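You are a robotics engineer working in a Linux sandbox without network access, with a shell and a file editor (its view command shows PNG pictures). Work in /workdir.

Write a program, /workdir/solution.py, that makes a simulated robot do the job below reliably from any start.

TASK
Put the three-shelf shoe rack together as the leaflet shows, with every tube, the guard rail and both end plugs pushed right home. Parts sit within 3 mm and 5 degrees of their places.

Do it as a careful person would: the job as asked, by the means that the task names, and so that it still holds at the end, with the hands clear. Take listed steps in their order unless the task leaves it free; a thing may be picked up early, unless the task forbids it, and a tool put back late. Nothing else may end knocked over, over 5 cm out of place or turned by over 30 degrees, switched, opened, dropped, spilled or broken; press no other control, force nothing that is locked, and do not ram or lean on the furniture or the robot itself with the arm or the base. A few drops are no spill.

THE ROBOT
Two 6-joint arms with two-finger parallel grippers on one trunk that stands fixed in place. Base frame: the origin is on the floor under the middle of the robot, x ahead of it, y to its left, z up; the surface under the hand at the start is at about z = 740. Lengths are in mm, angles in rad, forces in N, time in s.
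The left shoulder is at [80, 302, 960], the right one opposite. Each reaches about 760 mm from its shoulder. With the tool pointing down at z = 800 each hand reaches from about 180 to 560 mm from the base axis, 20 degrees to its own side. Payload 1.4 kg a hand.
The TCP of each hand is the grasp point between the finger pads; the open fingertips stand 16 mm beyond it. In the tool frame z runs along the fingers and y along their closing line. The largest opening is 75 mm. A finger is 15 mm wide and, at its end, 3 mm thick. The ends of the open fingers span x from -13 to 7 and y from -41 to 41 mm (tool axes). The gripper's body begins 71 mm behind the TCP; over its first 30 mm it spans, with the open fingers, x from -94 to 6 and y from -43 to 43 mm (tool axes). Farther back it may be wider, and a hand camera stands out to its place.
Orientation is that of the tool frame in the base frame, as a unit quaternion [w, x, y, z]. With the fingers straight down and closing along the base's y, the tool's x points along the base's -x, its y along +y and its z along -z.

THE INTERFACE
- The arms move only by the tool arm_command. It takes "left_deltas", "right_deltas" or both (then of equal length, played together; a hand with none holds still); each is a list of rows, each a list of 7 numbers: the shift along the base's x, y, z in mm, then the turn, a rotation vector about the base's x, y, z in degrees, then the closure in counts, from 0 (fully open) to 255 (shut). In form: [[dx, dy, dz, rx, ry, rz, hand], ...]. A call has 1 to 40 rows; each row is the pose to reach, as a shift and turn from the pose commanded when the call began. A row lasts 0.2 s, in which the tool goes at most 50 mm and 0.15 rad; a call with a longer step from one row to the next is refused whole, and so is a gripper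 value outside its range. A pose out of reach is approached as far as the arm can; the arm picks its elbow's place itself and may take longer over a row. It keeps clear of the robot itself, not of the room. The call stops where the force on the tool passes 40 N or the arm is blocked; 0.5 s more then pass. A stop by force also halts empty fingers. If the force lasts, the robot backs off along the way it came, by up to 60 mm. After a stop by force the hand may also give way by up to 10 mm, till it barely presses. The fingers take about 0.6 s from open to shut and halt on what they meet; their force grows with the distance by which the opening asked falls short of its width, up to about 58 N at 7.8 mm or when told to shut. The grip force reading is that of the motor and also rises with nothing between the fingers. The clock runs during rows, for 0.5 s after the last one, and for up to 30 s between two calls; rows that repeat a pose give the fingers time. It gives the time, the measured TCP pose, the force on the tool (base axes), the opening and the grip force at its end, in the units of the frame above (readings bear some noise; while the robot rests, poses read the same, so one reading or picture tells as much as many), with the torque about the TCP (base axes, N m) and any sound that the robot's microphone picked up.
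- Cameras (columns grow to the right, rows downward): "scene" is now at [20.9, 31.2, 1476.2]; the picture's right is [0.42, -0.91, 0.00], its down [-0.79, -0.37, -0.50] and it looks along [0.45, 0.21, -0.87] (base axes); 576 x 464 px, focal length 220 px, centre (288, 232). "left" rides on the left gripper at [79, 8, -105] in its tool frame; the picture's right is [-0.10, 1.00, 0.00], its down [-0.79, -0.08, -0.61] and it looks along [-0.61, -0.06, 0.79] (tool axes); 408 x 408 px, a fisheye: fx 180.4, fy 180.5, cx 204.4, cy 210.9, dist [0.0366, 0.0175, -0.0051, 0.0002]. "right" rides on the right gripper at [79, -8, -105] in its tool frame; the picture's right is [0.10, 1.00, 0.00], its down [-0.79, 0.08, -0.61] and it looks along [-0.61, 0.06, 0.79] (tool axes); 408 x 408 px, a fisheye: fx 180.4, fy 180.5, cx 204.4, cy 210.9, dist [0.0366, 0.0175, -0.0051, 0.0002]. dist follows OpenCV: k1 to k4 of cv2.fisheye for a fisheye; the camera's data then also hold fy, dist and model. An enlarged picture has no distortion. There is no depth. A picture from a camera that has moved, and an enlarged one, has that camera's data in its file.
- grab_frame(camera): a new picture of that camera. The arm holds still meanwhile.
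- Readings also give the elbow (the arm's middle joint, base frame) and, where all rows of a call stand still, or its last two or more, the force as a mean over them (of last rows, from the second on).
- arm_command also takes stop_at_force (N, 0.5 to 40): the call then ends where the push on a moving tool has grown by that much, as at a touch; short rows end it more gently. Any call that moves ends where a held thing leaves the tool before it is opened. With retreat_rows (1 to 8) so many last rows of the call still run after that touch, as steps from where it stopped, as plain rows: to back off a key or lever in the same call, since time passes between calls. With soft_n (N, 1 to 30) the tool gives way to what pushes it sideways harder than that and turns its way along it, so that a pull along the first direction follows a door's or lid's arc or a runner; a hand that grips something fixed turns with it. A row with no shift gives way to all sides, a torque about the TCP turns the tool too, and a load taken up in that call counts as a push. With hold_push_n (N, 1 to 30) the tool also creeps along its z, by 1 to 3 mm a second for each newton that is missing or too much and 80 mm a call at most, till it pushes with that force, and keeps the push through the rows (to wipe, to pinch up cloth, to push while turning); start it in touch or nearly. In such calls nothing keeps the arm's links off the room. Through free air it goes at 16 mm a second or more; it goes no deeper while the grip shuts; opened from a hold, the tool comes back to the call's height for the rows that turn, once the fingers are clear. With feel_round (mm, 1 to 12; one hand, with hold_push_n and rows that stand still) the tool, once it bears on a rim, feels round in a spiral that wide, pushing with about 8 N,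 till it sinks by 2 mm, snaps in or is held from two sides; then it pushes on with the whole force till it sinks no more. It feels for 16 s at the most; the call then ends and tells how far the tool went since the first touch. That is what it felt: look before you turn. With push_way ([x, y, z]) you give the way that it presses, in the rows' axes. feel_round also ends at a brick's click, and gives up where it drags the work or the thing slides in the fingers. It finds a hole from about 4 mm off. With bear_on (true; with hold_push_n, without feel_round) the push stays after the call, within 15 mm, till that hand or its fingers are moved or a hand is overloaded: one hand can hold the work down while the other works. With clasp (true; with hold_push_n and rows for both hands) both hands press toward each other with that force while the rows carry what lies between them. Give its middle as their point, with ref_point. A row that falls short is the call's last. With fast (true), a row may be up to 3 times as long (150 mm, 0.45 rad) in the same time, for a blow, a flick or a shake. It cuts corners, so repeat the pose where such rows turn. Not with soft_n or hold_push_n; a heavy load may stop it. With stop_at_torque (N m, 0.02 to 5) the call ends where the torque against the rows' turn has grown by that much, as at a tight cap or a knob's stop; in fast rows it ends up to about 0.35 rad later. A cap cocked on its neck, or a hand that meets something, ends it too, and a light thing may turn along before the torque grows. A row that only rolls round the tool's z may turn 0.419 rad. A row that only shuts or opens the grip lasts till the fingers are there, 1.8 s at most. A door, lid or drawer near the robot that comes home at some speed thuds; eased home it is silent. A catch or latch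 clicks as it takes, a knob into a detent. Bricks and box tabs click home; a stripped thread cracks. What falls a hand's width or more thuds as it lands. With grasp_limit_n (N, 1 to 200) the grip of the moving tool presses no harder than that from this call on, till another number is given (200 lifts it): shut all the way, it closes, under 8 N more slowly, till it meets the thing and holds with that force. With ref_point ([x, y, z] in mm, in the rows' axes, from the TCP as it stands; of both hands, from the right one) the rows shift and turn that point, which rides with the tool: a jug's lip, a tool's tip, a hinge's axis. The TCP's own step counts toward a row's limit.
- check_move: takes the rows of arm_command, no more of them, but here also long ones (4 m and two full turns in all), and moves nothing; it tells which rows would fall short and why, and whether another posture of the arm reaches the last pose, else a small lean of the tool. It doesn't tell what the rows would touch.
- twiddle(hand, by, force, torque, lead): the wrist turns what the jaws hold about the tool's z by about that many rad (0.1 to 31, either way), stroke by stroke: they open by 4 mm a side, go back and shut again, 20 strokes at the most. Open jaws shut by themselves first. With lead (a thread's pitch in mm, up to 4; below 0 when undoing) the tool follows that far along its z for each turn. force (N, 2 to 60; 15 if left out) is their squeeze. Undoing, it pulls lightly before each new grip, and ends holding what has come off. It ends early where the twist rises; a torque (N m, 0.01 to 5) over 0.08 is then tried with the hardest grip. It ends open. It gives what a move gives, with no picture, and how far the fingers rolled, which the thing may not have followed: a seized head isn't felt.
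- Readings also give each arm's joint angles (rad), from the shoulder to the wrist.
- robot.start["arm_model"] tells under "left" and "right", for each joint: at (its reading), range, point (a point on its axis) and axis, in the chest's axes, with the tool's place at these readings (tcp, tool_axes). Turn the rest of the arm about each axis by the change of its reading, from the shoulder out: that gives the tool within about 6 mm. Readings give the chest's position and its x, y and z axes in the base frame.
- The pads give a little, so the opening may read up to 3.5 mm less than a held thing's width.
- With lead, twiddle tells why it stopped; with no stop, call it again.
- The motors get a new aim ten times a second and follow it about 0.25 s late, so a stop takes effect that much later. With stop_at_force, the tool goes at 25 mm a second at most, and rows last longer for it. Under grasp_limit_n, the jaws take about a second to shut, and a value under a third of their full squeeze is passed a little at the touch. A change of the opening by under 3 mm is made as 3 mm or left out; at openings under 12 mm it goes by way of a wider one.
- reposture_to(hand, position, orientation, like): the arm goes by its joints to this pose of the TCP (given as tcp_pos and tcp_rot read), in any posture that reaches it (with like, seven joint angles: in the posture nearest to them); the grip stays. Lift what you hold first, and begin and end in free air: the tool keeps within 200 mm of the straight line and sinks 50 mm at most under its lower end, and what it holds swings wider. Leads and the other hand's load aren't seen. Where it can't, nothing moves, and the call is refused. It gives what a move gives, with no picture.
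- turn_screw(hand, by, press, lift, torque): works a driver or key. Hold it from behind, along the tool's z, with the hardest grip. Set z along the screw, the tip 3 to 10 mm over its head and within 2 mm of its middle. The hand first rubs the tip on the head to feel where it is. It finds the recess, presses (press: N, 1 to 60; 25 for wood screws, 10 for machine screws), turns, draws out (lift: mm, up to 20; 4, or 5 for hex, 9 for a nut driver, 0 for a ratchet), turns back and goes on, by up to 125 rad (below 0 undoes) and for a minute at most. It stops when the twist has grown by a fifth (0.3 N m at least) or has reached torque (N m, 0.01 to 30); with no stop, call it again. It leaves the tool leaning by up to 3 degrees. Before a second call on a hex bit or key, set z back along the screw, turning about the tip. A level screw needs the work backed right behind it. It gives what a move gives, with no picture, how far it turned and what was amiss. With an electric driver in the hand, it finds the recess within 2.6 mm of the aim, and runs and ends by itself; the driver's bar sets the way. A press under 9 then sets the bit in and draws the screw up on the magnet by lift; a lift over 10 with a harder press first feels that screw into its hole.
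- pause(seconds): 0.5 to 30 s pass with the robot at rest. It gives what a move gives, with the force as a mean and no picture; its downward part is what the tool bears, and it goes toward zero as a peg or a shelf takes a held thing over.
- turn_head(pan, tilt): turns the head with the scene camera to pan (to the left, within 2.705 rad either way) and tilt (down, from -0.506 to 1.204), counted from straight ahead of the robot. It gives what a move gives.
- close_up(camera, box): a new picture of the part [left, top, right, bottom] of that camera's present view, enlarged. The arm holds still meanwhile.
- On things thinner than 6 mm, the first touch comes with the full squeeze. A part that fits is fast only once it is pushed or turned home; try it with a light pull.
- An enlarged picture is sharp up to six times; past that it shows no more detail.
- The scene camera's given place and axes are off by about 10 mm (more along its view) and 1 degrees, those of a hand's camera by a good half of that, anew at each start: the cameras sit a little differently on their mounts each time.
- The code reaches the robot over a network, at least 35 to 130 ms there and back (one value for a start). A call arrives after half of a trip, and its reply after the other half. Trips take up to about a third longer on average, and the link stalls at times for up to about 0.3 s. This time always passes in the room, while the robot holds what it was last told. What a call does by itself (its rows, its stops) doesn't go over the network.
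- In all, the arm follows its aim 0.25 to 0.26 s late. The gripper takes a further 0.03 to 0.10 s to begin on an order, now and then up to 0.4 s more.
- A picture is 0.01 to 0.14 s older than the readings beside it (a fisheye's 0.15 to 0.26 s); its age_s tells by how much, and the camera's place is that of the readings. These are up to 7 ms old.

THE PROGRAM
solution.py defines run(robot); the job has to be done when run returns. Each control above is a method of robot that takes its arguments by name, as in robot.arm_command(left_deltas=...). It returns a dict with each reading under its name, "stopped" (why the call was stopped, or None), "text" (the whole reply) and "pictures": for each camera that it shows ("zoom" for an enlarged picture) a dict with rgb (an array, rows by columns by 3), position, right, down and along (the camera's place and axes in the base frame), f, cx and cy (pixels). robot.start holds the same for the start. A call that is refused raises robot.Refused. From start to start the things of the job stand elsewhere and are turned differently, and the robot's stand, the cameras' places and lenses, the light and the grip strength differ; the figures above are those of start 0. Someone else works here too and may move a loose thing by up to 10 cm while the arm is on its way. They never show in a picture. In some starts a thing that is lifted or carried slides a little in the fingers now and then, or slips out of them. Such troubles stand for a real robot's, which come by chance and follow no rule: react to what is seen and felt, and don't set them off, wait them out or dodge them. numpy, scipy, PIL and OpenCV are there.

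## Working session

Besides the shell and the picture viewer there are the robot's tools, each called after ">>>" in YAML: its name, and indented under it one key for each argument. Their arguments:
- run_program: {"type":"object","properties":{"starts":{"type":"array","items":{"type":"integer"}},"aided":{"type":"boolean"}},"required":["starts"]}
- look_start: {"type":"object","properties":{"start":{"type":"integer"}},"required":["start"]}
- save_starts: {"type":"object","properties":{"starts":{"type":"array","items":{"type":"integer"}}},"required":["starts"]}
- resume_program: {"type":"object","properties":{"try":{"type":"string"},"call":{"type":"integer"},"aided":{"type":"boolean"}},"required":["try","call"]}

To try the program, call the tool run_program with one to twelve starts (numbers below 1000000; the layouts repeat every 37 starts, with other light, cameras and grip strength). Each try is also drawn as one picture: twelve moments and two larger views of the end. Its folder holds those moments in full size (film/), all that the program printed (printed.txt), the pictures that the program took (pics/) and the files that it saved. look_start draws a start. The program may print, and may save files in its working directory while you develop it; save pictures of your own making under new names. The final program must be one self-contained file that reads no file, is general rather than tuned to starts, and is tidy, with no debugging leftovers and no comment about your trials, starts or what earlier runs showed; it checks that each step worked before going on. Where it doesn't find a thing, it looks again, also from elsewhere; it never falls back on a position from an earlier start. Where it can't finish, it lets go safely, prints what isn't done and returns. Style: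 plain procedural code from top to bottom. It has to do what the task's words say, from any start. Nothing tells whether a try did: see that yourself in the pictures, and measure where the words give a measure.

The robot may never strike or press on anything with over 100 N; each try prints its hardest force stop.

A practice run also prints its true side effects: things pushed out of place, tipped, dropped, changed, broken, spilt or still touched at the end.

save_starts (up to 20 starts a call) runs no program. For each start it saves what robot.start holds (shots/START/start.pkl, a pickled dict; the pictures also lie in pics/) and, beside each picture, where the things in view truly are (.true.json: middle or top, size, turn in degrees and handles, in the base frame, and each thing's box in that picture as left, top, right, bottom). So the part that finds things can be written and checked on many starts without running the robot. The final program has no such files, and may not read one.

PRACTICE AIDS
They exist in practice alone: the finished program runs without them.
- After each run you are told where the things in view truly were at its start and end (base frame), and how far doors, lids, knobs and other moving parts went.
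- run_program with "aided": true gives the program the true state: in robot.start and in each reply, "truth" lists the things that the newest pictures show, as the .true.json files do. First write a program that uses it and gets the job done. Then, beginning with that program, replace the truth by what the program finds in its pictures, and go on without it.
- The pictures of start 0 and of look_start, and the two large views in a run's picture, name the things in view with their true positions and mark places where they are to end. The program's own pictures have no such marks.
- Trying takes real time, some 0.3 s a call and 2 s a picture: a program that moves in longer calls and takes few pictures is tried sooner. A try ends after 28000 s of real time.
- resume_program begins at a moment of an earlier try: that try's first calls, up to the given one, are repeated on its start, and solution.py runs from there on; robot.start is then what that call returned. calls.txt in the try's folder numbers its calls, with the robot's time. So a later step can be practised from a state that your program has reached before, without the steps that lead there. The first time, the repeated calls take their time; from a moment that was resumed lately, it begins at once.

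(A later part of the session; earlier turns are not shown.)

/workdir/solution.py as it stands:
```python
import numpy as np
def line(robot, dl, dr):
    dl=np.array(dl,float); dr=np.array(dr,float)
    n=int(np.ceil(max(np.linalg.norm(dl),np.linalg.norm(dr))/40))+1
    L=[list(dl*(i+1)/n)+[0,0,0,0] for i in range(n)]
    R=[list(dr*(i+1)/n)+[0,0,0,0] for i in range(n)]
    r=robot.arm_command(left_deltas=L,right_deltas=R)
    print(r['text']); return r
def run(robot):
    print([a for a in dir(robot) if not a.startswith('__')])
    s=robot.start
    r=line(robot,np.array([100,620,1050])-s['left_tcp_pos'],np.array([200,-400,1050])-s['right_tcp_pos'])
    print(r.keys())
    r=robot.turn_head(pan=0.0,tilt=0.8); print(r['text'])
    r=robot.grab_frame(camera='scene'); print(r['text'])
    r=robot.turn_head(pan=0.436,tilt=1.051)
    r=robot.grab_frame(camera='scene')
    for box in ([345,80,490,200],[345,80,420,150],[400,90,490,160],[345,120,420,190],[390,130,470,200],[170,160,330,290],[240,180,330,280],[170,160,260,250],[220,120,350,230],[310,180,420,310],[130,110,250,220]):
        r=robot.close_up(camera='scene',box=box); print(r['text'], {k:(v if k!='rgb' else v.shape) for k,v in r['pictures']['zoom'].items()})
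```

>>> run_program:
  starts: [0]

```text
start 0: the program ran to its end; ended at 5 s after 16 calls; force stops 0; side effects: none; picture: runs/003_start0/film.png
truly, at the start (base frame, mm): printed rack shelf middle [596.0, 337.0, 759.0], turned -91.0 degrees; printed rack shelf middle [506.0, 748.0, 759.0], turned -1.0 degrees; printed rack shelf middle [500.0, -70.0, 759.0], turned 0.0 degrees; upright rack tube middle [359.0, 294.0, 833.0], turned -90.0 degrees; upright rack tube middle [359.0, 243.0, 833.0], turned -90.0 degrees; upright rack tube middle [359.0, 191.0, 833.0], turned -90.0 degrees; upright rack tube middle [359.0, 138.0, 833.0], turned -90.0 degrees; upright rack tube middle [415.0, 294.0, 833.0], turned -90.0 degrees; upright rack tube middle [415.0, 242.0, 833.0], turned -90.0 degrees; upright rack tube middle [415.0, 191.0, 833.0], turned -90.0 degrees; upright rack tube middle [415.0, 138.0, 833.0], turned -90.0 degrees; stiff rack panel middle [309.0, 465.0, 812.0], turned -90.0 degrees; stiff rack panel middle [346.0, 465.0, 812.0], turned -90.0 degrees; stiff rack panel middle [383.0, 465.0, 812.0], turned -90.0 degrees; stiff rack panel middle [420.0, 465.0, 812.0], turned -90.0 degrees; rack end plug middle [309.0, 260.0, 766.0], turned -90.0 degrees
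truly, at the end (base frame, mm): printed rack shelf middle [596.0, 337.0, 759.0], turned -91.0 degrees; printed rack shelf middle [506.0, 748.0, 759.0], turned -1.0 degrees; printed rack shelf middle [500.0, -70.0, 759.0], turned 0.0 degrees; upright rack tube middle [359.0, 294.0, 833.0], turned -90.0 degrees; upright rack tube middle [359.0, 243.0, 833.0], turned -90.0 degrees; upright rack tube middle [359.0, 191.0, 833.0], turned -90.0 degrees; upright rack tube middle [359.0, 138.0, 833.0], turned -90.0 degrees; upright rack tube middle [415.0, 294.0, 833.0], turned -90.0 degrees; upright rack tube middle [415.0, 242.0, 833.0], turned -90.0 degrees; upright rack tube middle [415.0, 191.0, 833.0], turned -90.0 degrees; upright rack tube middle [415.0, 138.0, 833.0], turned -90.0 degrees; stiff rack panel middle [309.0, 465.0, 812.0], turned -90.0 degrees; stiff rack panel middle [346.0, 465.0, 812.0], turned -90.0 degrees; stiff rack panel middle [383.0, 465.0, 812.0], turned -90.0 degrees; stiff rack panel middle [420.0, 465.0, 812.0], turned -90.0 degrees; rack end plug middle [309.0, 260.0, 766.0], turned -90.0 degrees
, 'f': 1409.3, 'cx': -716.8, 'cy': 916.8, 'age_s': 0.016, 'rgb': (464, 576, 3)}
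6.63 times; it has an f, cx and cy of its own {'position': array([  21.1,   31.4, 1476.3]), 'right': array([ 0.4238, -0.9058,  0.    ]), 'down': array([-0.7852, -0.3674, -0.4984]), 'along': array([ 0.4514,  0.2112, -0.8669]), 'f': 1459.6, 'cx': -338.4, 'cy': 742.4, 'age_s': 0.033, 'rgb': (464, 576, 3)}
6.63 times; it has an f, cx and cy of its own {'position': array([  21.1,   31.4, 1476.3]), 'right': array([ 0.4238, -0.9057,  0.    ]), 'down': array([-0.7852, -0.3674, -0.4984]), 'along': array([ 0.4514,  0.2112, -0.8669]), 'f': 1459.6, 'cx': -653.3, 'cy': 676.1, 'age_s': 0.016, 'rgb': (464, 576, 3)}
3.57 times; it has an f, cx and cy of its own {'position': array([  21.1,   31.4, 1476.3]), 'right': array([ 0.4238, -0.9057,  0.    ]), 'down': array([-0.7852, -0.3674, -0.4984]), 'along': array([ 0.4514,  0.2112, -0.8669]), 'f': 786.0, 'cx': 423.6, 'cy': 257.0, 'age_s': 0.043, 'rgb': (464, 576, 3)}
4.64 times; it has an f, cx and cy of its own {'position': array([  21.1,   31.4, 1476.3]), 'right': array([ 0.4238, -0.9057,  0.    ]), 'down': array([-0.7852, -0.3674, -0.4984]), 'along': array([ 0.4514,  0.2112, -0.867 ]), 'f': 1021.7, 'cx': 301.9, 'cy': 241.3, 'age_s': 0.026, 'rgb': (464, 576, 3)}
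5.16 times; it has an f, cx and cy of its own {'position': array([  21.1,   31.4, 1476.3]), 'right': array([ 0.4238, -0.9057,  0.    ]), 'down': array([-0.7852, -0.3674, -0.4984]), 'along': array([ 0.4514,  0.2112, -0.867 ]), 'f': 1135.3, 'cx': 664.4, 'cy': 371.2, 'age_s': 0.033, 'rgb': (464, 576, 3)}
4.22 times; it has an f, cx and cy of its own {'position': array([  21.1,   31.4, 1476.3]), 'right': array([ 0.4238, -0.9057,  0.    ]), 'down': array([-0.7852, -0.3674, -0.4984]), 'along': array([ 0.4514,  0.2112, -0.867 ]), 'f': 928.9, 'cx': 300.7, 'cy': 472.4, 'age_s': 0.027, 'rgb': (464, 576, 3)}
3.57 times; it has an f, cx and cy of its own {'position': array([  21.1,   31.4, 1476.3]), 'right': array([ 0.4238, -0.9057,  0.    ]), 'down': array([-0.7852, -0.3674, -0.4984]), 'along': array([ 0.4514,  0.2112, -0.867 ]), 'f': 786.0, 'cx': 13.2, 'cy': 185.6, 'age_s': 0.02, 'rgb': (464, 576, 3)}
4.22 times; it has an f, cx and cy of its own {'position': array([  21.1,   31.4, 1476.3]), 'right': array([ 0.4238, -0.9057,  0.    ]), 'down': array([-0.7852, -0.3674, -0.4984]), 'along': array([ 0.4514,  0.2112, -0.867 ]), 'f': 928.9, 'cx': 701.4, 'cy': 514.6, 'age_s': 0.037, 'rgb': (464, 576, 3)}
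```

```bash
cd /workdir; ls -R runs/003_start0; head -c 3000 runs/003_start0/printed.txt; cat runs/003_start0/calls.txt
```

```text
runs/003_start0:
calls.txt
film
film.png
pics
printed.txt
solution.py

runs/003_start0/film:
00_0s.png
01_0s.png
02_3s.png
03_3s.png
04_3s.png
05_3s.png
06_5s.png
07_5s.png
08_5s.png
09_5s.png
10_5s.png
11_5s.png

runs/003_start0/pics:
000_left.json
000_left.png
000_right.json
000_right.png
000_scene.json
000_scene.png
003_scene.json
003_scene.png
005_scene.json
005_scene.png
006_zoom.json
006_zoom.png
007_zoom.json
007_zoom.png
008_zoom.json
008_zoom.png
009_zoom.json
009_zoom.png
010_zoom.json
010_zoom.png
011_zoom.json
011_zoom.png
012_zoom.json
012_zoom.png
013_zoom.json
013_zoom.png
014_zoom.json
014_zoom.png
015_zoom.json
015_zoom.png
016_zoom.json
016_zoom.png
['Refused', '_answer', '_n', 'start']
t: 2.0
left_tcp_pos: [180.8, 479.8, 1031.0]
left_tcp_rot: [-0.004, 0.003, 1.0, -0.003]
left_contact_force: [-0.3, -2.9, -3.4]
left_torque: [0.02, -0.01, 0.09]
left_finger_gap: 74.9
left_grip_force: 0.0
left_joint angles: [-0.827, -0.082, 0.0, 1.702, 1.532, 1.573, -0.834]
left_elbow: [59.1, 299.1, 1223.1]
left hand out of reach, approached as far as the arm can: row 7 (row 7: joint 4 at its end (1 is at the shoulder); short by 9.0 mm and 0.0 rad)
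right_tcp_pos: [231.5, -195.4, 1016.8]
right_tcp_rot: [0.004, -0.002, 1.0, -0.004]
right_contact_force: [1.4, 1.0, 0.1]
right_torque: [0.0, -0.09, -0.05]
right_finger_gap: 74.9
right_grip_force: 0.0
right_joint angles: [0.459, -0.119, 0.0, 1.789, 1.466, 1.58, 0.454]
right_elbow: [50.1, -305.1, 1221.9]
left joints allow a turn about the tool's z of: [0.349, -2.443]
right joints allow a turn about the tool's z of: [1.571, -2.793]
chest position: [-0.1, 0.2, 960.0]
chest axes: [[1.0, 0.0, 0.0], [0.0, 1.0, 0.0], [0.0, 0.0, 1.0]]
head pan, tilt: [0.436, 1.051]
dict_keys(['stopped', 'text', 't', 'left_tcp_pos', 'left_tcp_rot', 'left_contact_force', 'left_torque', 'left_finger_gap', 'left_grip_force', 'left_joint angles', 'left_elbow', 'left hand out of reach, approached as far as the arm can', 'right_tcp_pos', 'right_tcp_rot', 'right_contact_force', 'right_torque', 'right_finger_gap', 'right_grip_force', 'right_joint angles', 'right_elbow', "left joints allow a turn about the tool's z of", "right joints allow a turn about the tool's z of", 'chest position', 'chest axes', 'head pan, tilt', 'pictures'])
t: 3.3
left_tcp_pos: [180.8, 480.0, 1030.9]
left_tcp_rot: [-0.004, 0.003, 1.0, -0.003]
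left_contact_force: [-0.9, -0.5, -1.0]
left_torque: [0.03, -0.03, 0.06]
left_finger_gap: 74.9
left_grip_force: 0.0
left_joint angles: [-0.827, -0.08, 0.0, 1.702, 1.532, 1.573, -0.834]
left_elbow: [59.1, 299.1, 1223.1]
right_tcp_pos: [231.7, -195.3, 1016.7]
right_tcp_rot: [0.004, -0.002, 1.0, -0.004]
right_contact_force: [0.5, -0.2, 1.8]
right_torque: [0.03, -0.03, -0.03]
right_finger_gap: 74.9
right_grip_force: 0.1
right_joint angles: [0.459, -0.119, 0.0, 1.791, 1.464, 1.581, 0.456]
right_elbow: [50.1, -305.1, 1221.9]
chest position: [-0.1, 0.2, 960.0]
chest axes: [[1.0, 0.0, 0.0], [0.0, 1.0, 0.0], [0.0, 0.0, 1.0]]
head pan, tilt: [0.0, 0.799]
taken
3.87 times; it has an f, cx and cy of its own {'position': array([  21.1,   31.4, 1476.3]), 'right': array([ 0.4238, -0.9058,  0.    ]), 'down': array([-0.7852, -0.3674, -0.4984]), 'along': array([ 0.4514,  0.2112, -0.8669]), 'f': 851.4, 'cx': -212.7, 'cy': 587.7, 'age_s': 0.039, 'rgb': (464, 576, 3)}
6.63 times; it has an f, cx and cy of its own {'position': array([  21.1,   31.4, 1476.3]), 'right': array([ 0.4238, -0.9058,  0.    ]), 'down': array([-0.7852, -0.3674, -0.4984]), 'along': array([ 0.4514,  0.2112, -0.8669]), 'f': 1459.6, 'cx': -338.4, 'cy': 1007.5, 'age_s': 0.033, 'rgb': (464, 576, 3)}
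6.40 times; it has an f, cx and cy of its own 1 2.0 s arm_command
2 3.3 s turn_head
3 3.4 s grab_frame
4 4.7 s turn_head
5 4.7 s grab_frame
6 4.8 s close_up
7 4.8 s close_up
8 4.9 s close_up
9 4.9 s close_up
10 5.0 s close_up
11 5.0 s close_up
12 5.1 s close_up
13 5.1 s close_up
14 5.2 s close_up
15 5.3 s close_up
16 5.3 s close_up
```

View /workdir/runs/003_start0/pics/006_zoom.png

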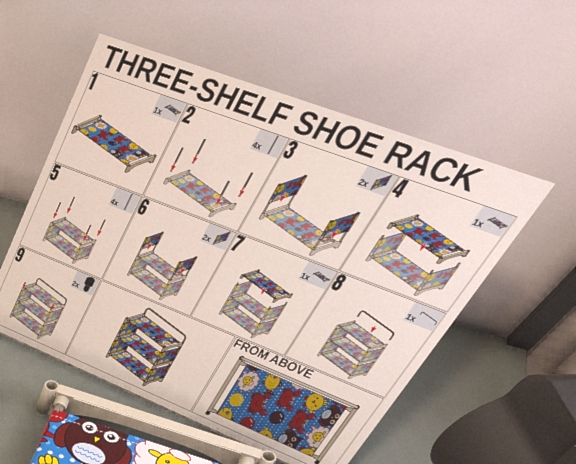

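View /workdir/runs/003_start0/pics/011_zoom.png

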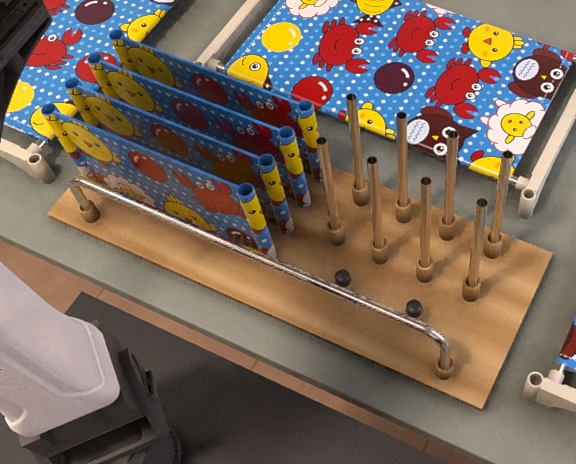

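View /workdir/runs/003_start0/film.png

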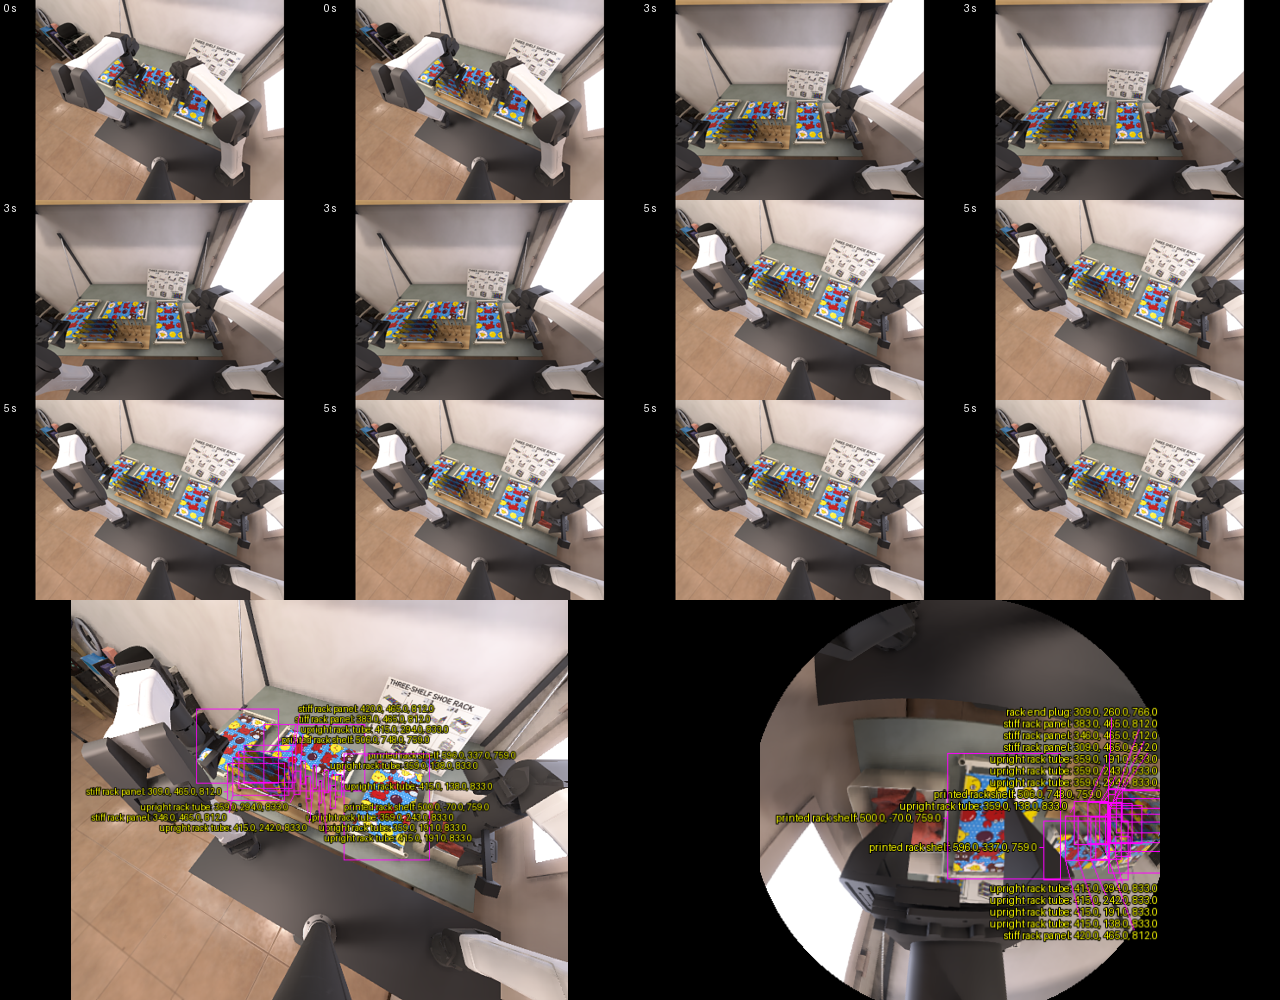

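```bash
cd /workdir; mkdir -p tmp; cat > mont.py <<'E'
import sys
from PIL import Image, ImageDraw
def mont(out,files,cols=2,scale=1.0):
    ims=[Image.open(f).convert('RGB') for f in files]
    ims=[i.resize((int(i.width*scale),int(i.height*scale)),Image.LANCZOS) for i in ims]
    w=max(i.width for i in ims);h=max(i.height for i in ims)
    rows=(len(ims)+cols-1)//cols
    M=Image.new('RGB',(w*cols,h*rows))
    d=ImageDraw.Draw(M)
    for k,i in enumerate(ims):
        M.paste(i,((k%cols)*w,(k//cols)*h)); d.text(((k%cols)*w+3,(k//cols)*h+3),files[k].split('/')[-1],fill=(0,255,0))
    M.save(out)
if __name__=='__main__':
    mont(sys.argv[1],sys.argv[4:],int(sys.argv[2]),float(sys.argv[3]))
E
P=runs/003_start0/pics; python3 mont.py tmp/a.png 2 1.5 $P/007_zoom.png $P/008_zoom.png $P/009_zoom.png $P/010_zoom.png;  python3 mont.py tmp/b.png 2 1.3 $P/012_zoom.png $P/013_zoom.png $P/014_zoom.png $P/015_zoom.png
```

```text
(no output)
```

View /workdir/tmp/a.png

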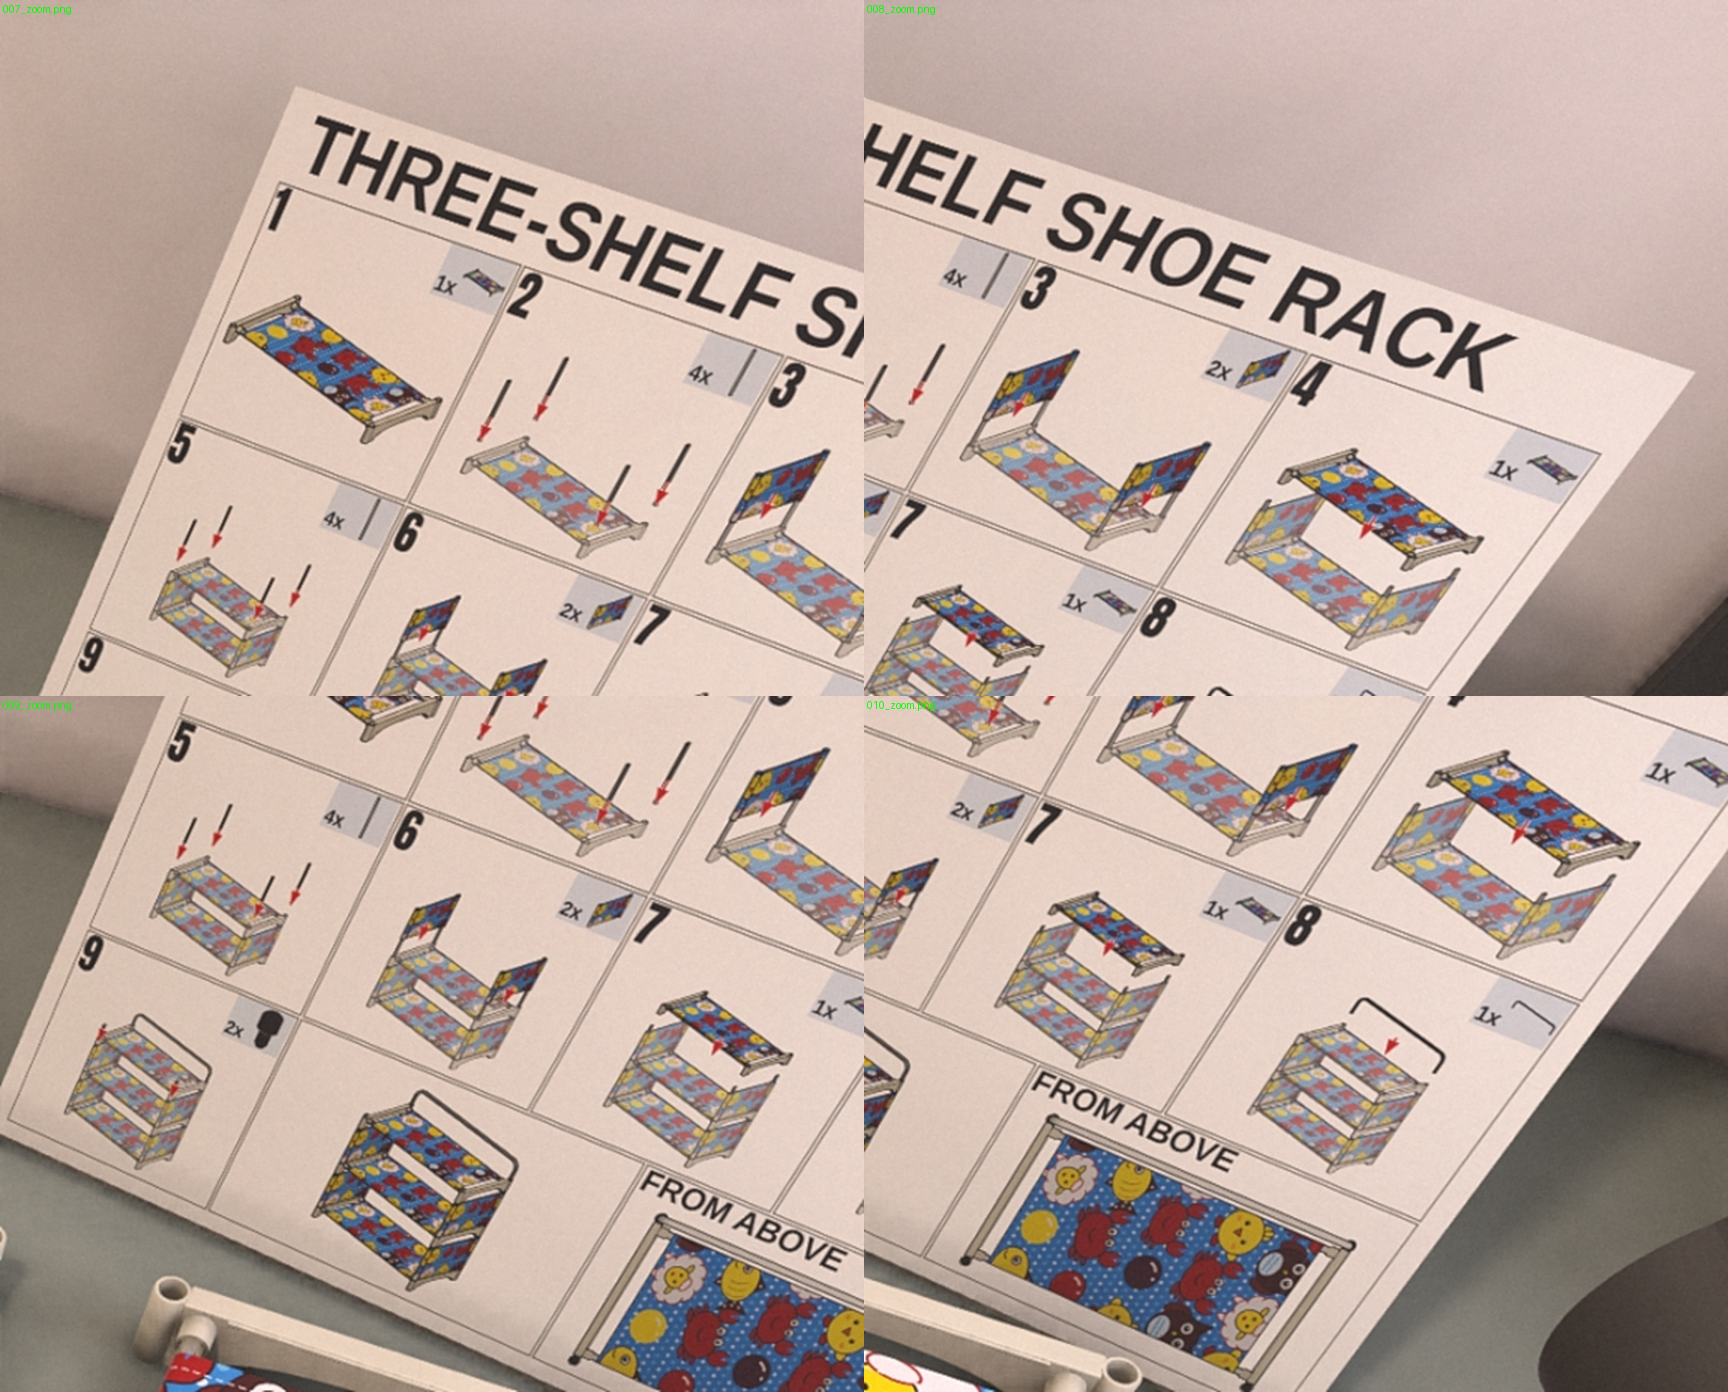

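View /workdir/tmp/b.png

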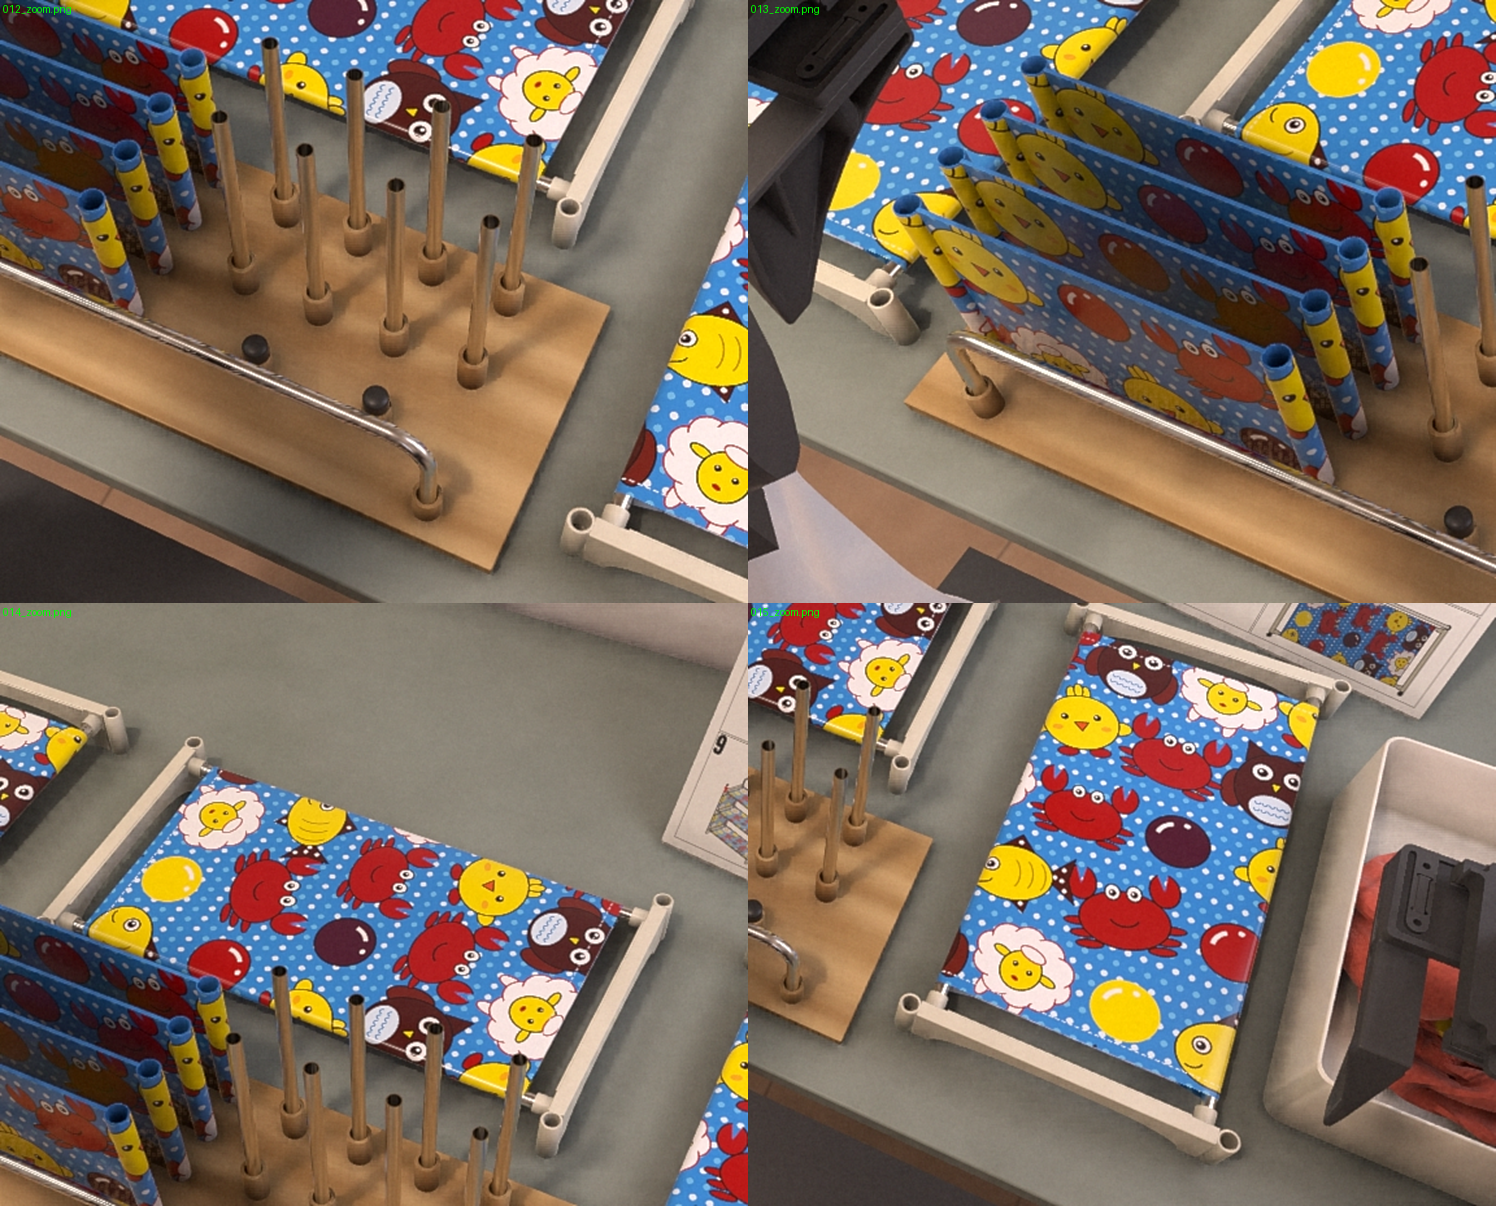

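```bash
cd /workdir; python3 - <<'E'
from PIL import Image
fs=[f'shots/{s}/pics/000_scene.png' for s in (1,2,3,4,5,7,8,9,12,13,16,19)]
M=Image.new('RGB',(4*450,3*330))
for k,f in enumerate(fs):
    M.paste(Image.open(f).crop((100,40,550,370)),((k%4)*450,(k//4)*330))
M.save('tmp/a.png')
E
cat > kin.py <<'E'
import numpy as np, pickle
from scipy.spatial.transform import Rotation as Rot
def rv(v): return Rot.from_rotvec(v).as_matrix()
def quat(q): return Rot.from_quat([q[1],q[2],q[3],q[0]]).as_matrix()
def fk(m,q):
    R=np.eye(3);p=np.zeros(3)
    for a,pt,at,qi in zip(m['axis'],m['point'],m['at'],q):
        a=np.array(a);pt=np.array(pt)
        if not a.any(): continue
        r=rv(a/np.linalg.norm(a)*(qi-at))
        p=p+R@(pt-r@pt); R=R@r
    return R@np.array(m['tcp'])+p+[0,0,960], R@np.array(m['tool_axes']).T
if __name__=='__main__':
    S=[pickle.load(open(f'shots/{s}/start.pkl','rb')) for s in range(20)]
    np.set_printoptions(precision=3,suppress=True)
    for h in ('left','right'):
        for s in S[:20:3]:
            p,R=fk(S[0]['arm_model'][h],s[h+'_joint angles'])
            print(h,p-s[h+'_tcp_pos'],np.degrees(Rot.from_matrix(R@quat(s[h+'_tcp_rot']).T).as_rotvec()),s['chest position'])
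        m=S[0]['arm_model'][h]
        print(fk(m,[0,0,0,np.pi/2,0,np.pi/2,0]))
E
python3 kin.py
```

```text
left [0.106 0.474 0.188] [ 0.027 -0.142  0.056] [-0.1, 0.2, 960.0]
left [-0.022  0.473  0.347] [0.138 0.04  0.001] [0.1, 0.1, 959.8]
left [-0.307 -0.353 -0.266] [-0.128  0.049  0.057] [0.1, 0.1, 960.2]
left [-0.115  0.128 -0.334] [-0.004  0.104 -0.003] [0.0, -0.1, 960.2]
left [-0.153  0.158 -0.294] [ 0.011 -0.094 -0.002] [0.1, -0.1, 960.0]
left [0.132 0.13  0.283] [-0.01  -0.136 -0.003] [0.1, 0.1, 959.9]
left [-0.205 -0.055 -0.186] [ 0.015  0.02  -0.005] [-0.1, 0.1, 960.0]
(array([ 565.375,  300.056, 1239.956]), array([[-0., -0.,  1.],
       [ 0.,  1.,  0.],
       [-1.,  0., -0.]]))
right [-0.13   0.249 -0.406] [0.023 0.069 0.057] [-0.1, 0.2, 960.0]
right [-0.001 -0.051 -0.281] [-0.105  0.001 -0.058] [0.1, 0.1, 959.8]
right [-0.184  0.223  0.004] [-0.018 -0.07  -0.001] [0.1, 0.1, 960.2]
right [-0.166  0.496  0.204] [ 0.04  -0.08   0.058] [0.0, -0.1, 960.2]
right [0.268 0.059 0.151] [ 0.067 -0.017 -0.115] [0.1, -0.1, 960.0]
right [-0.494 -0.025 -0.031] [0.069 0.082 0.001] [0.1, 0.1, 959.9]
right [-0.07  -0.068  0.164] [-0.012  0.081 -0.058] [-0.1, 0.1, 960.0]
(array([ 565.267, -300.011, 1239.923]), array([[-0., -0.,  1.],
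       [-0.,  1.,  0.],
       [-1.,  0., -0.]]))
```

View /workdir/tmp/a.png

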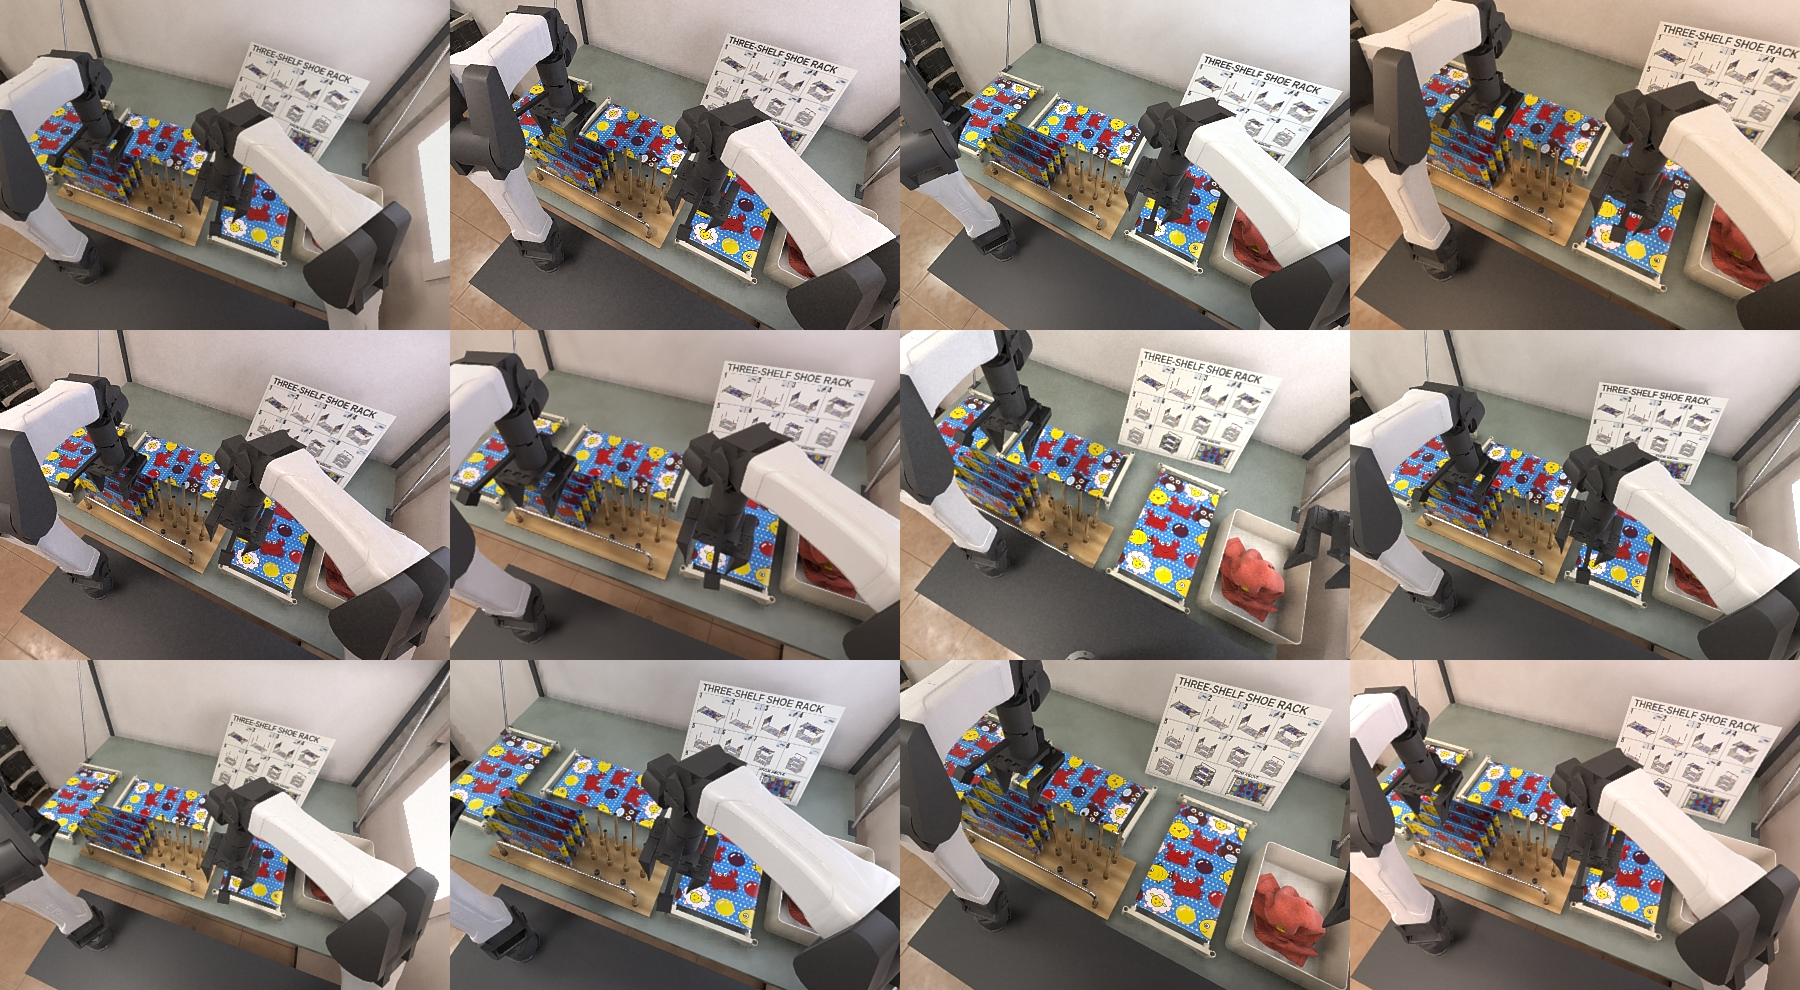

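```bash
cd /workdir; cat > lib0.py <<'E'
import numpy as np, pickle, cv2
from scipy.spatial.transform import Rotation as Rot
np.set_printoptions(precision=2,suppress=True,linewidth=170)
def rv(v): return Rot.from_rotvec(v).as_matrix()
def quat(q): return Rot.from_quat([q[1],q[2],q[3],q[0]]).as_matrix()
def logR(R): return Rot.from_matrix(R).as_rotvec()
def ori(yaw,pitch,roll=0):
    y,p=np.radians([yaw,pitch])
    z=np.array([np.cos(p)*np.cos(y),np.cos(p)*np.sin(y),-np.sin(p)]); yy=np.array([-np.sin(y),np.cos(y),0])
    return np.c_[np.cross(yy,z),yy,z]@rv([0,0,np.radians(roll)])
G={}
def init(robot):
    G['robot']=robot; G['r']=robot.start; G['grip']={'left':0,'right':0}; G['log']=[]
def keep(r,tag=''):
    if 'left_tcp_pos' in r: G['r']=r
    G['log'].append((tag,{k:v for k,v in r.items()}))
    return r
def pose(h): return np.array(G['r'][h+'_tcp_pos'],float),quat(G['r'][h+'_tcp_rot'])
def show(h,tag=''):
    r=G['r']
    ex=[l for l in r['text'].split('\n') if not l.split(':')[0].replace('left','').replace('right','') in ('t','_tcp_pos','_tcp_rot','_contact_force','_torque','_finger_gap','_grip_force','_joint angles','_elbow','chest position','chest axes','head pan, tilt') and 'joints allow' not in l and not l.startswith('truth')]
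    print(tag,'t',r['t'],h,r[h+'_tcp_pos'],'F',r[h+'_contact_force'],'T',r[h+'_torque'],'gap',r[h+'_finger_gap'],r[h+'_grip_force'],'q',r[h+'_joint angles'],r['stopped'],ex)
def rel(h,d,w=(0,0,0),step=35,grip=None,hold=0,**kw):
    d=np.array(d,float);w=np.array(w,float)
    if grip is not None: G['grip'][h]=grip
    n=int(max(np.ceil(np.linalg.norm(d)/step),np.ceil(np.linalg.norm(w)/0.12),1))
    rows=[[*map(float,d*(i+1)/n),*map(float,np.degrees(w)*(i+1)/n),G['grip'][h]] for i in range(n)]
    rows+=[rows[-1]]*hold
    return keep(G['robot'].arm_command(**{h+'_deltas':rows},**kw),'move')
def go(h,p,R,n=1,**kw):
    for i in range(n):
        p0,R0=pose(h); r=rel(h,np.array(p)-p0,logR(R@R0.T),**kw)
    return r
def grab(c,tag=''): return keep(G['robot'].grab_frame(camera=c),'grab '+c+' '+tag)
def project(c,P):
    v=(np.atleast_2d(P)-c['position'])@np.array([c['right'],c['down'],c['along']]).T
    if c.get('model')=='fisheye':
        r=np.hypot(v[:,0],v[:,1])+1e-9; th=np.arctan2(r,v[:,2]); k=c['dist']
        td=th*(1+k[0]*th**2+k[1]*th**4+k[2]*th**6+k[3]*th**8)
        return np.c_[c['f']*td*v[:,0]/r+c['cx'],c['fy']*td*v[:,1]/r+c['cy']]
    return np.c_[c['f']*v[:,0]/v[:,2]+c['cx'],c.get('fy',c['f'])*v[:,1]/v[:,2]+c['cy']]
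def zoom(c,cam,P,half,tag=''):
    u=project(cam,P)[0]; H,W=cam['rgb'].shape[:2]
    box=[u[0]-half,u[1]-half*H/W,u[0]+half,u[1]+half*H/W]
    box=[int(np.clip(round(b),0,m)) for b,m in zip(box,(W,H,W,H))]
    return keep(G['robot'].close_up(camera=c,box=box),'zoom '+c+' '+tag)
def save(): pickle.dump(G['log'],open('log.pkl','wb'))
E
cat > e1.py <<'E'
def run(robot):
    init(robot)
    try:
        go('left',[200,480,1000],ori(50,80)); show('left')
        go('right',[330,-20,830],ori(30,50)); show('right')
        c=grab('right')['pictures']['right']
        r=zoom('right',c,[289,44,770],50); print(r['text'],{k:v for k,v in r['pictures']['zoom'].items() if k!='rgb'})
        zoom('right',c,[289,-70,770],90)
        s=grab('scene')['pictures']['scene']
        zoom('scene',s,[280,-30,870],60)
        go('right',[290,-70,800],ori(10,35)); show('right')
        c=grab('right')['pictures']['right']
        zoom('right',c,[289,44,760],50)
        zoom('right',c,[289,-70,760],130)
        go('right',[290,-70,900],ori(10,35)); show('right')
        go('right',[320,44,830],ori(45,90)); show('right')
        c=grab('right')['pictures']['right']
        zoom('right',c,[289,44,770],50)
        go('right',[300,44,980],ori(45,70)); show('right')
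        go('right',[340,130,960],ori(55,70)); show('right')
        c=grab('right')['pictures']['right']
        zoom('right',c,[309,200,770],50)
        zoom('right',c,[359,138,900],50)
        c=grab('left')['pictures']['left']
        zoom('left',c,[309,579,870],50)
        zoom('left',c,[320,130,1000],80)
    finally: save()
E
cat lib0.py e1.py > solution.py
```

```text
(no output)
```

>>> run_program:
  starts: [1]

```text
start 1: the program crashed; ended at 12 s after 23 calls; force stops 0; side effects: none; picture: runs/004_start1/film.png
truly, at the start (base frame, mm): printed rack shelf middle [595.0, 340.0, 759.0], turned -90.0 degrees; printed rack shelf middle [500.0, 750.0, 759.0], turned 0.0 degrees; printed rack shelf middle [500.0, -70.0, 759.0], turned 0.0 degrees; upright rack tube middle [359.0, 294.0, 833.0], turned -90.0 degrees; upright rack tube middle [359.0, 243.0, 833.0], turned -90.0 degrees; upright rack tube middle [359.0, 191.0, 833.0], turned -90.0 degrees; upright rack tube middle [359.0, 138.0, 833.0], turned -90.0 degrees; upright rack tube middle [415.0, 294.0, 833.0], turned -90.0 degrees; upright rack tube middle [415.0, 242.0, 833.0], turned -90.0 degrees; upright rack tube middle [415.0, 191.0, 833.0], turned -90.0 degrees; upright rack tube middle [415.0, 138.0, 833.0], turned -90.0 degrees; stiff rack panel middle [309.0, 465.0, 812.0], turned -90.0 degrees; stiff rack panel middle [346.0, 465.0, 812.0], turned -90.0 degrees; stiff rack panel middle [383.0, 465.0, 812.0], turned -90.0 degrees; stiff rack panel middle [420.0, 465.0, 812.0], turned -90.0 degrees; rack end plug middle [309.0, 260.0, 766.0], turned -90.0 degrees
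truly, at the end (base frame, mm): printed rack shelf middle [595.0, 340.0, 759.0], turned -90.0 degrees; printed rack shelf middle [500.0, 750.0, 759.0], turned 0.0 degrees; printed rack shelf middle [500.0, -70.0, 759.0], turned 0.0 degrees; upright rack tube middle [359.0, 294.0, 833.0], turned -90.0 degrees; upright rack tube middle [359.0, 243.0, 833.0], turned -90.0 degrees; upright rack tube middle [359.0, 191.0, 833.0], turned -90.0 degrees; upright rack tube middle [361.0, 141.0, 833.0], turned -90.0 degrees; upright rack tube middle [415.0, 294.0, 833.0], turned -90.0 degrees; upright rack tube middle [415.0, 242.0, 833.0], turned -90.0 degrees; upright rack tube middle [415.0, 191.0, 833.0], turned -90.0 degrees; upright rack tube middle [415.0, 138.0, 833.0], turned -90.0 degrees; stiff rack panel middle [309.0, 465.0, 812.0], turned -90.0 degrees; stiff rack panel middle [346.0, 465.0, 812.0], turned -90.0 degrees; stiff rack panel middle [383.0, 465.0, 812.0], turned -90.0 degrees; stiff rack panel middle [420.0, 465.0, 812.0], turned -90.0 degrees; rack end plug middle [309.0, 260.0, 766.0], turned -90.0 degrees
 t 2.4 left [199.0, 479.9, 998.5] F [-0.9, -2.4, -1.9] T [0.01, -0.02, -0.09] gap 75.0 0.1 q [-0.904, -0.155, 0.0, 1.878, 1.25, 1.573, -0.033] None []
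 t 4.5 right [329.5, -19.7, 829.3] F [0.8, 2.4, -2.1] T [-0.03, -0.02, -0.06] gap 75.0 0.1 q [0.867, 0.264, 0.0, 2.295, -0.082, 1.787, 0.274] None []
2.66 times; it has an f, cx and cy of its own {'position': array([222.9, -89.8, 858.7]), 'right': array([-0.56,  0.82, -0.06]), 'down': array([0.15, 0.17, 0.97]), 'along': array([ 0.81,  0.54, -0.22]), 'f': 479.4, 'cx': -101.4, 'cy': 420.4, 'age_s': 0.168}
 t 5.8 right [313.3, -43.3, 815.0] F [1.0, 1.9, -0.9] T [-0.03, 0.04, 0.01] gap 75.0 0.1 q [0.93, 0.229, 0.0, 2.499, -0.309, 1.974, 0.393] None ["right hand out of reach, approached as far as the arm can: row 2 (row 2: the arm would meet the robot's body; short by 4.0 mm and 0.035 rad)"]
 t 6.7 right [312.9, -43.0, 814.8] F [1.9, 0.3, -1.4] T [-0.03, 0.02, 0.03] gap 75.0 0.0 q [0.932, 0.229, 0.0, 2.499, -0.309, 1.974, 0.393] None ["right hand out of reach, approached as far as the arm can: row 1 (row 1: the arm would meet the robot's body; short by 30.0 mm and 0.087 rad)"]
 t 8.9 right [320.0, 43.2, 833.5] F [-5.2, -7.1, 0.2] T [0.02, -0.09, 0.04] gap 75.0 0.1 q [0.911, 0.888, 0.0, 1.131, 1.112, 1.576, 0.14] None []
 t 10.6 right [299.8, 45.6, 977.5] F [-0.4, -1.1, -1.7] T [0.02, 0.0, 0.03] gap 75.0 0.1 q [0.967, 0.431, 0.0, 1.306, 1.066, 1.621, 0.164] None []
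 t 11.7 right [342.0, 132.0, 965.9] F [-3.8, -6.9, -2.6] T [0.09, -0.04, -0.04] gap 75.0 0.1 q [0.997, 0.953, 0.0, 0.482, 1.335, 1.593, 0.044] None []
Traceback (most recent call last):
  File "solution.py", line 73, in run
    zoom('left',c,[320,130,1000],80)
    ~~~~^^^^^^^^^^^^^^^^^^^^^^^^^^^^
  File "solution.py", line 46, in zoom
    return keep(G['robot'].close_up(camera=c,box=box),'zoom '+c+' '+tag)
                ~~~~~~~~~~~~~~~~~~~^^^^^^^^^^^^^^^^^^
Refused: the box must be [left, top, right, bottom]
```

```bash
cd /workdir; P=runs/004_start1/pics; ls $P/*.png | tr '\n' ' '; ls runs/004_start1; python3 mont.py tmp/a.png 4 1.0 $(ls $P/*.png | tail -n +4)
```

```text
runs/004_start1/pics/000_left.png runs/004_start1/pics/000_right.png runs/004_start1/pics/000_scene.png runs/004_start1/pics/003_right.png runs/004_start1/pics/004_zoom.png runs/004_start1/pics/005_zoom.png runs/004_start1/pics/006_scene.png runs/004_start1/pics/007_zoom.png runs/004_start1/pics/009_right.png runs/004_start1/pics/010_zoom.png runs/004_start1/pics/011_zoom.png runs/004_start1/pics/014_right.png runs/004_start1/pics/015_zoom.png runs/004_start1/pics/019_right.png runs/004_start1/pics/020_zoom.png runs/004_start1/pics/021_zoom.png runs/004_start1/pics/022_left.png runs/004_start1/pics/023_zoom.png calls.txt
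film
film.png
log.pkl
pics
printed.txt
solution.py
```

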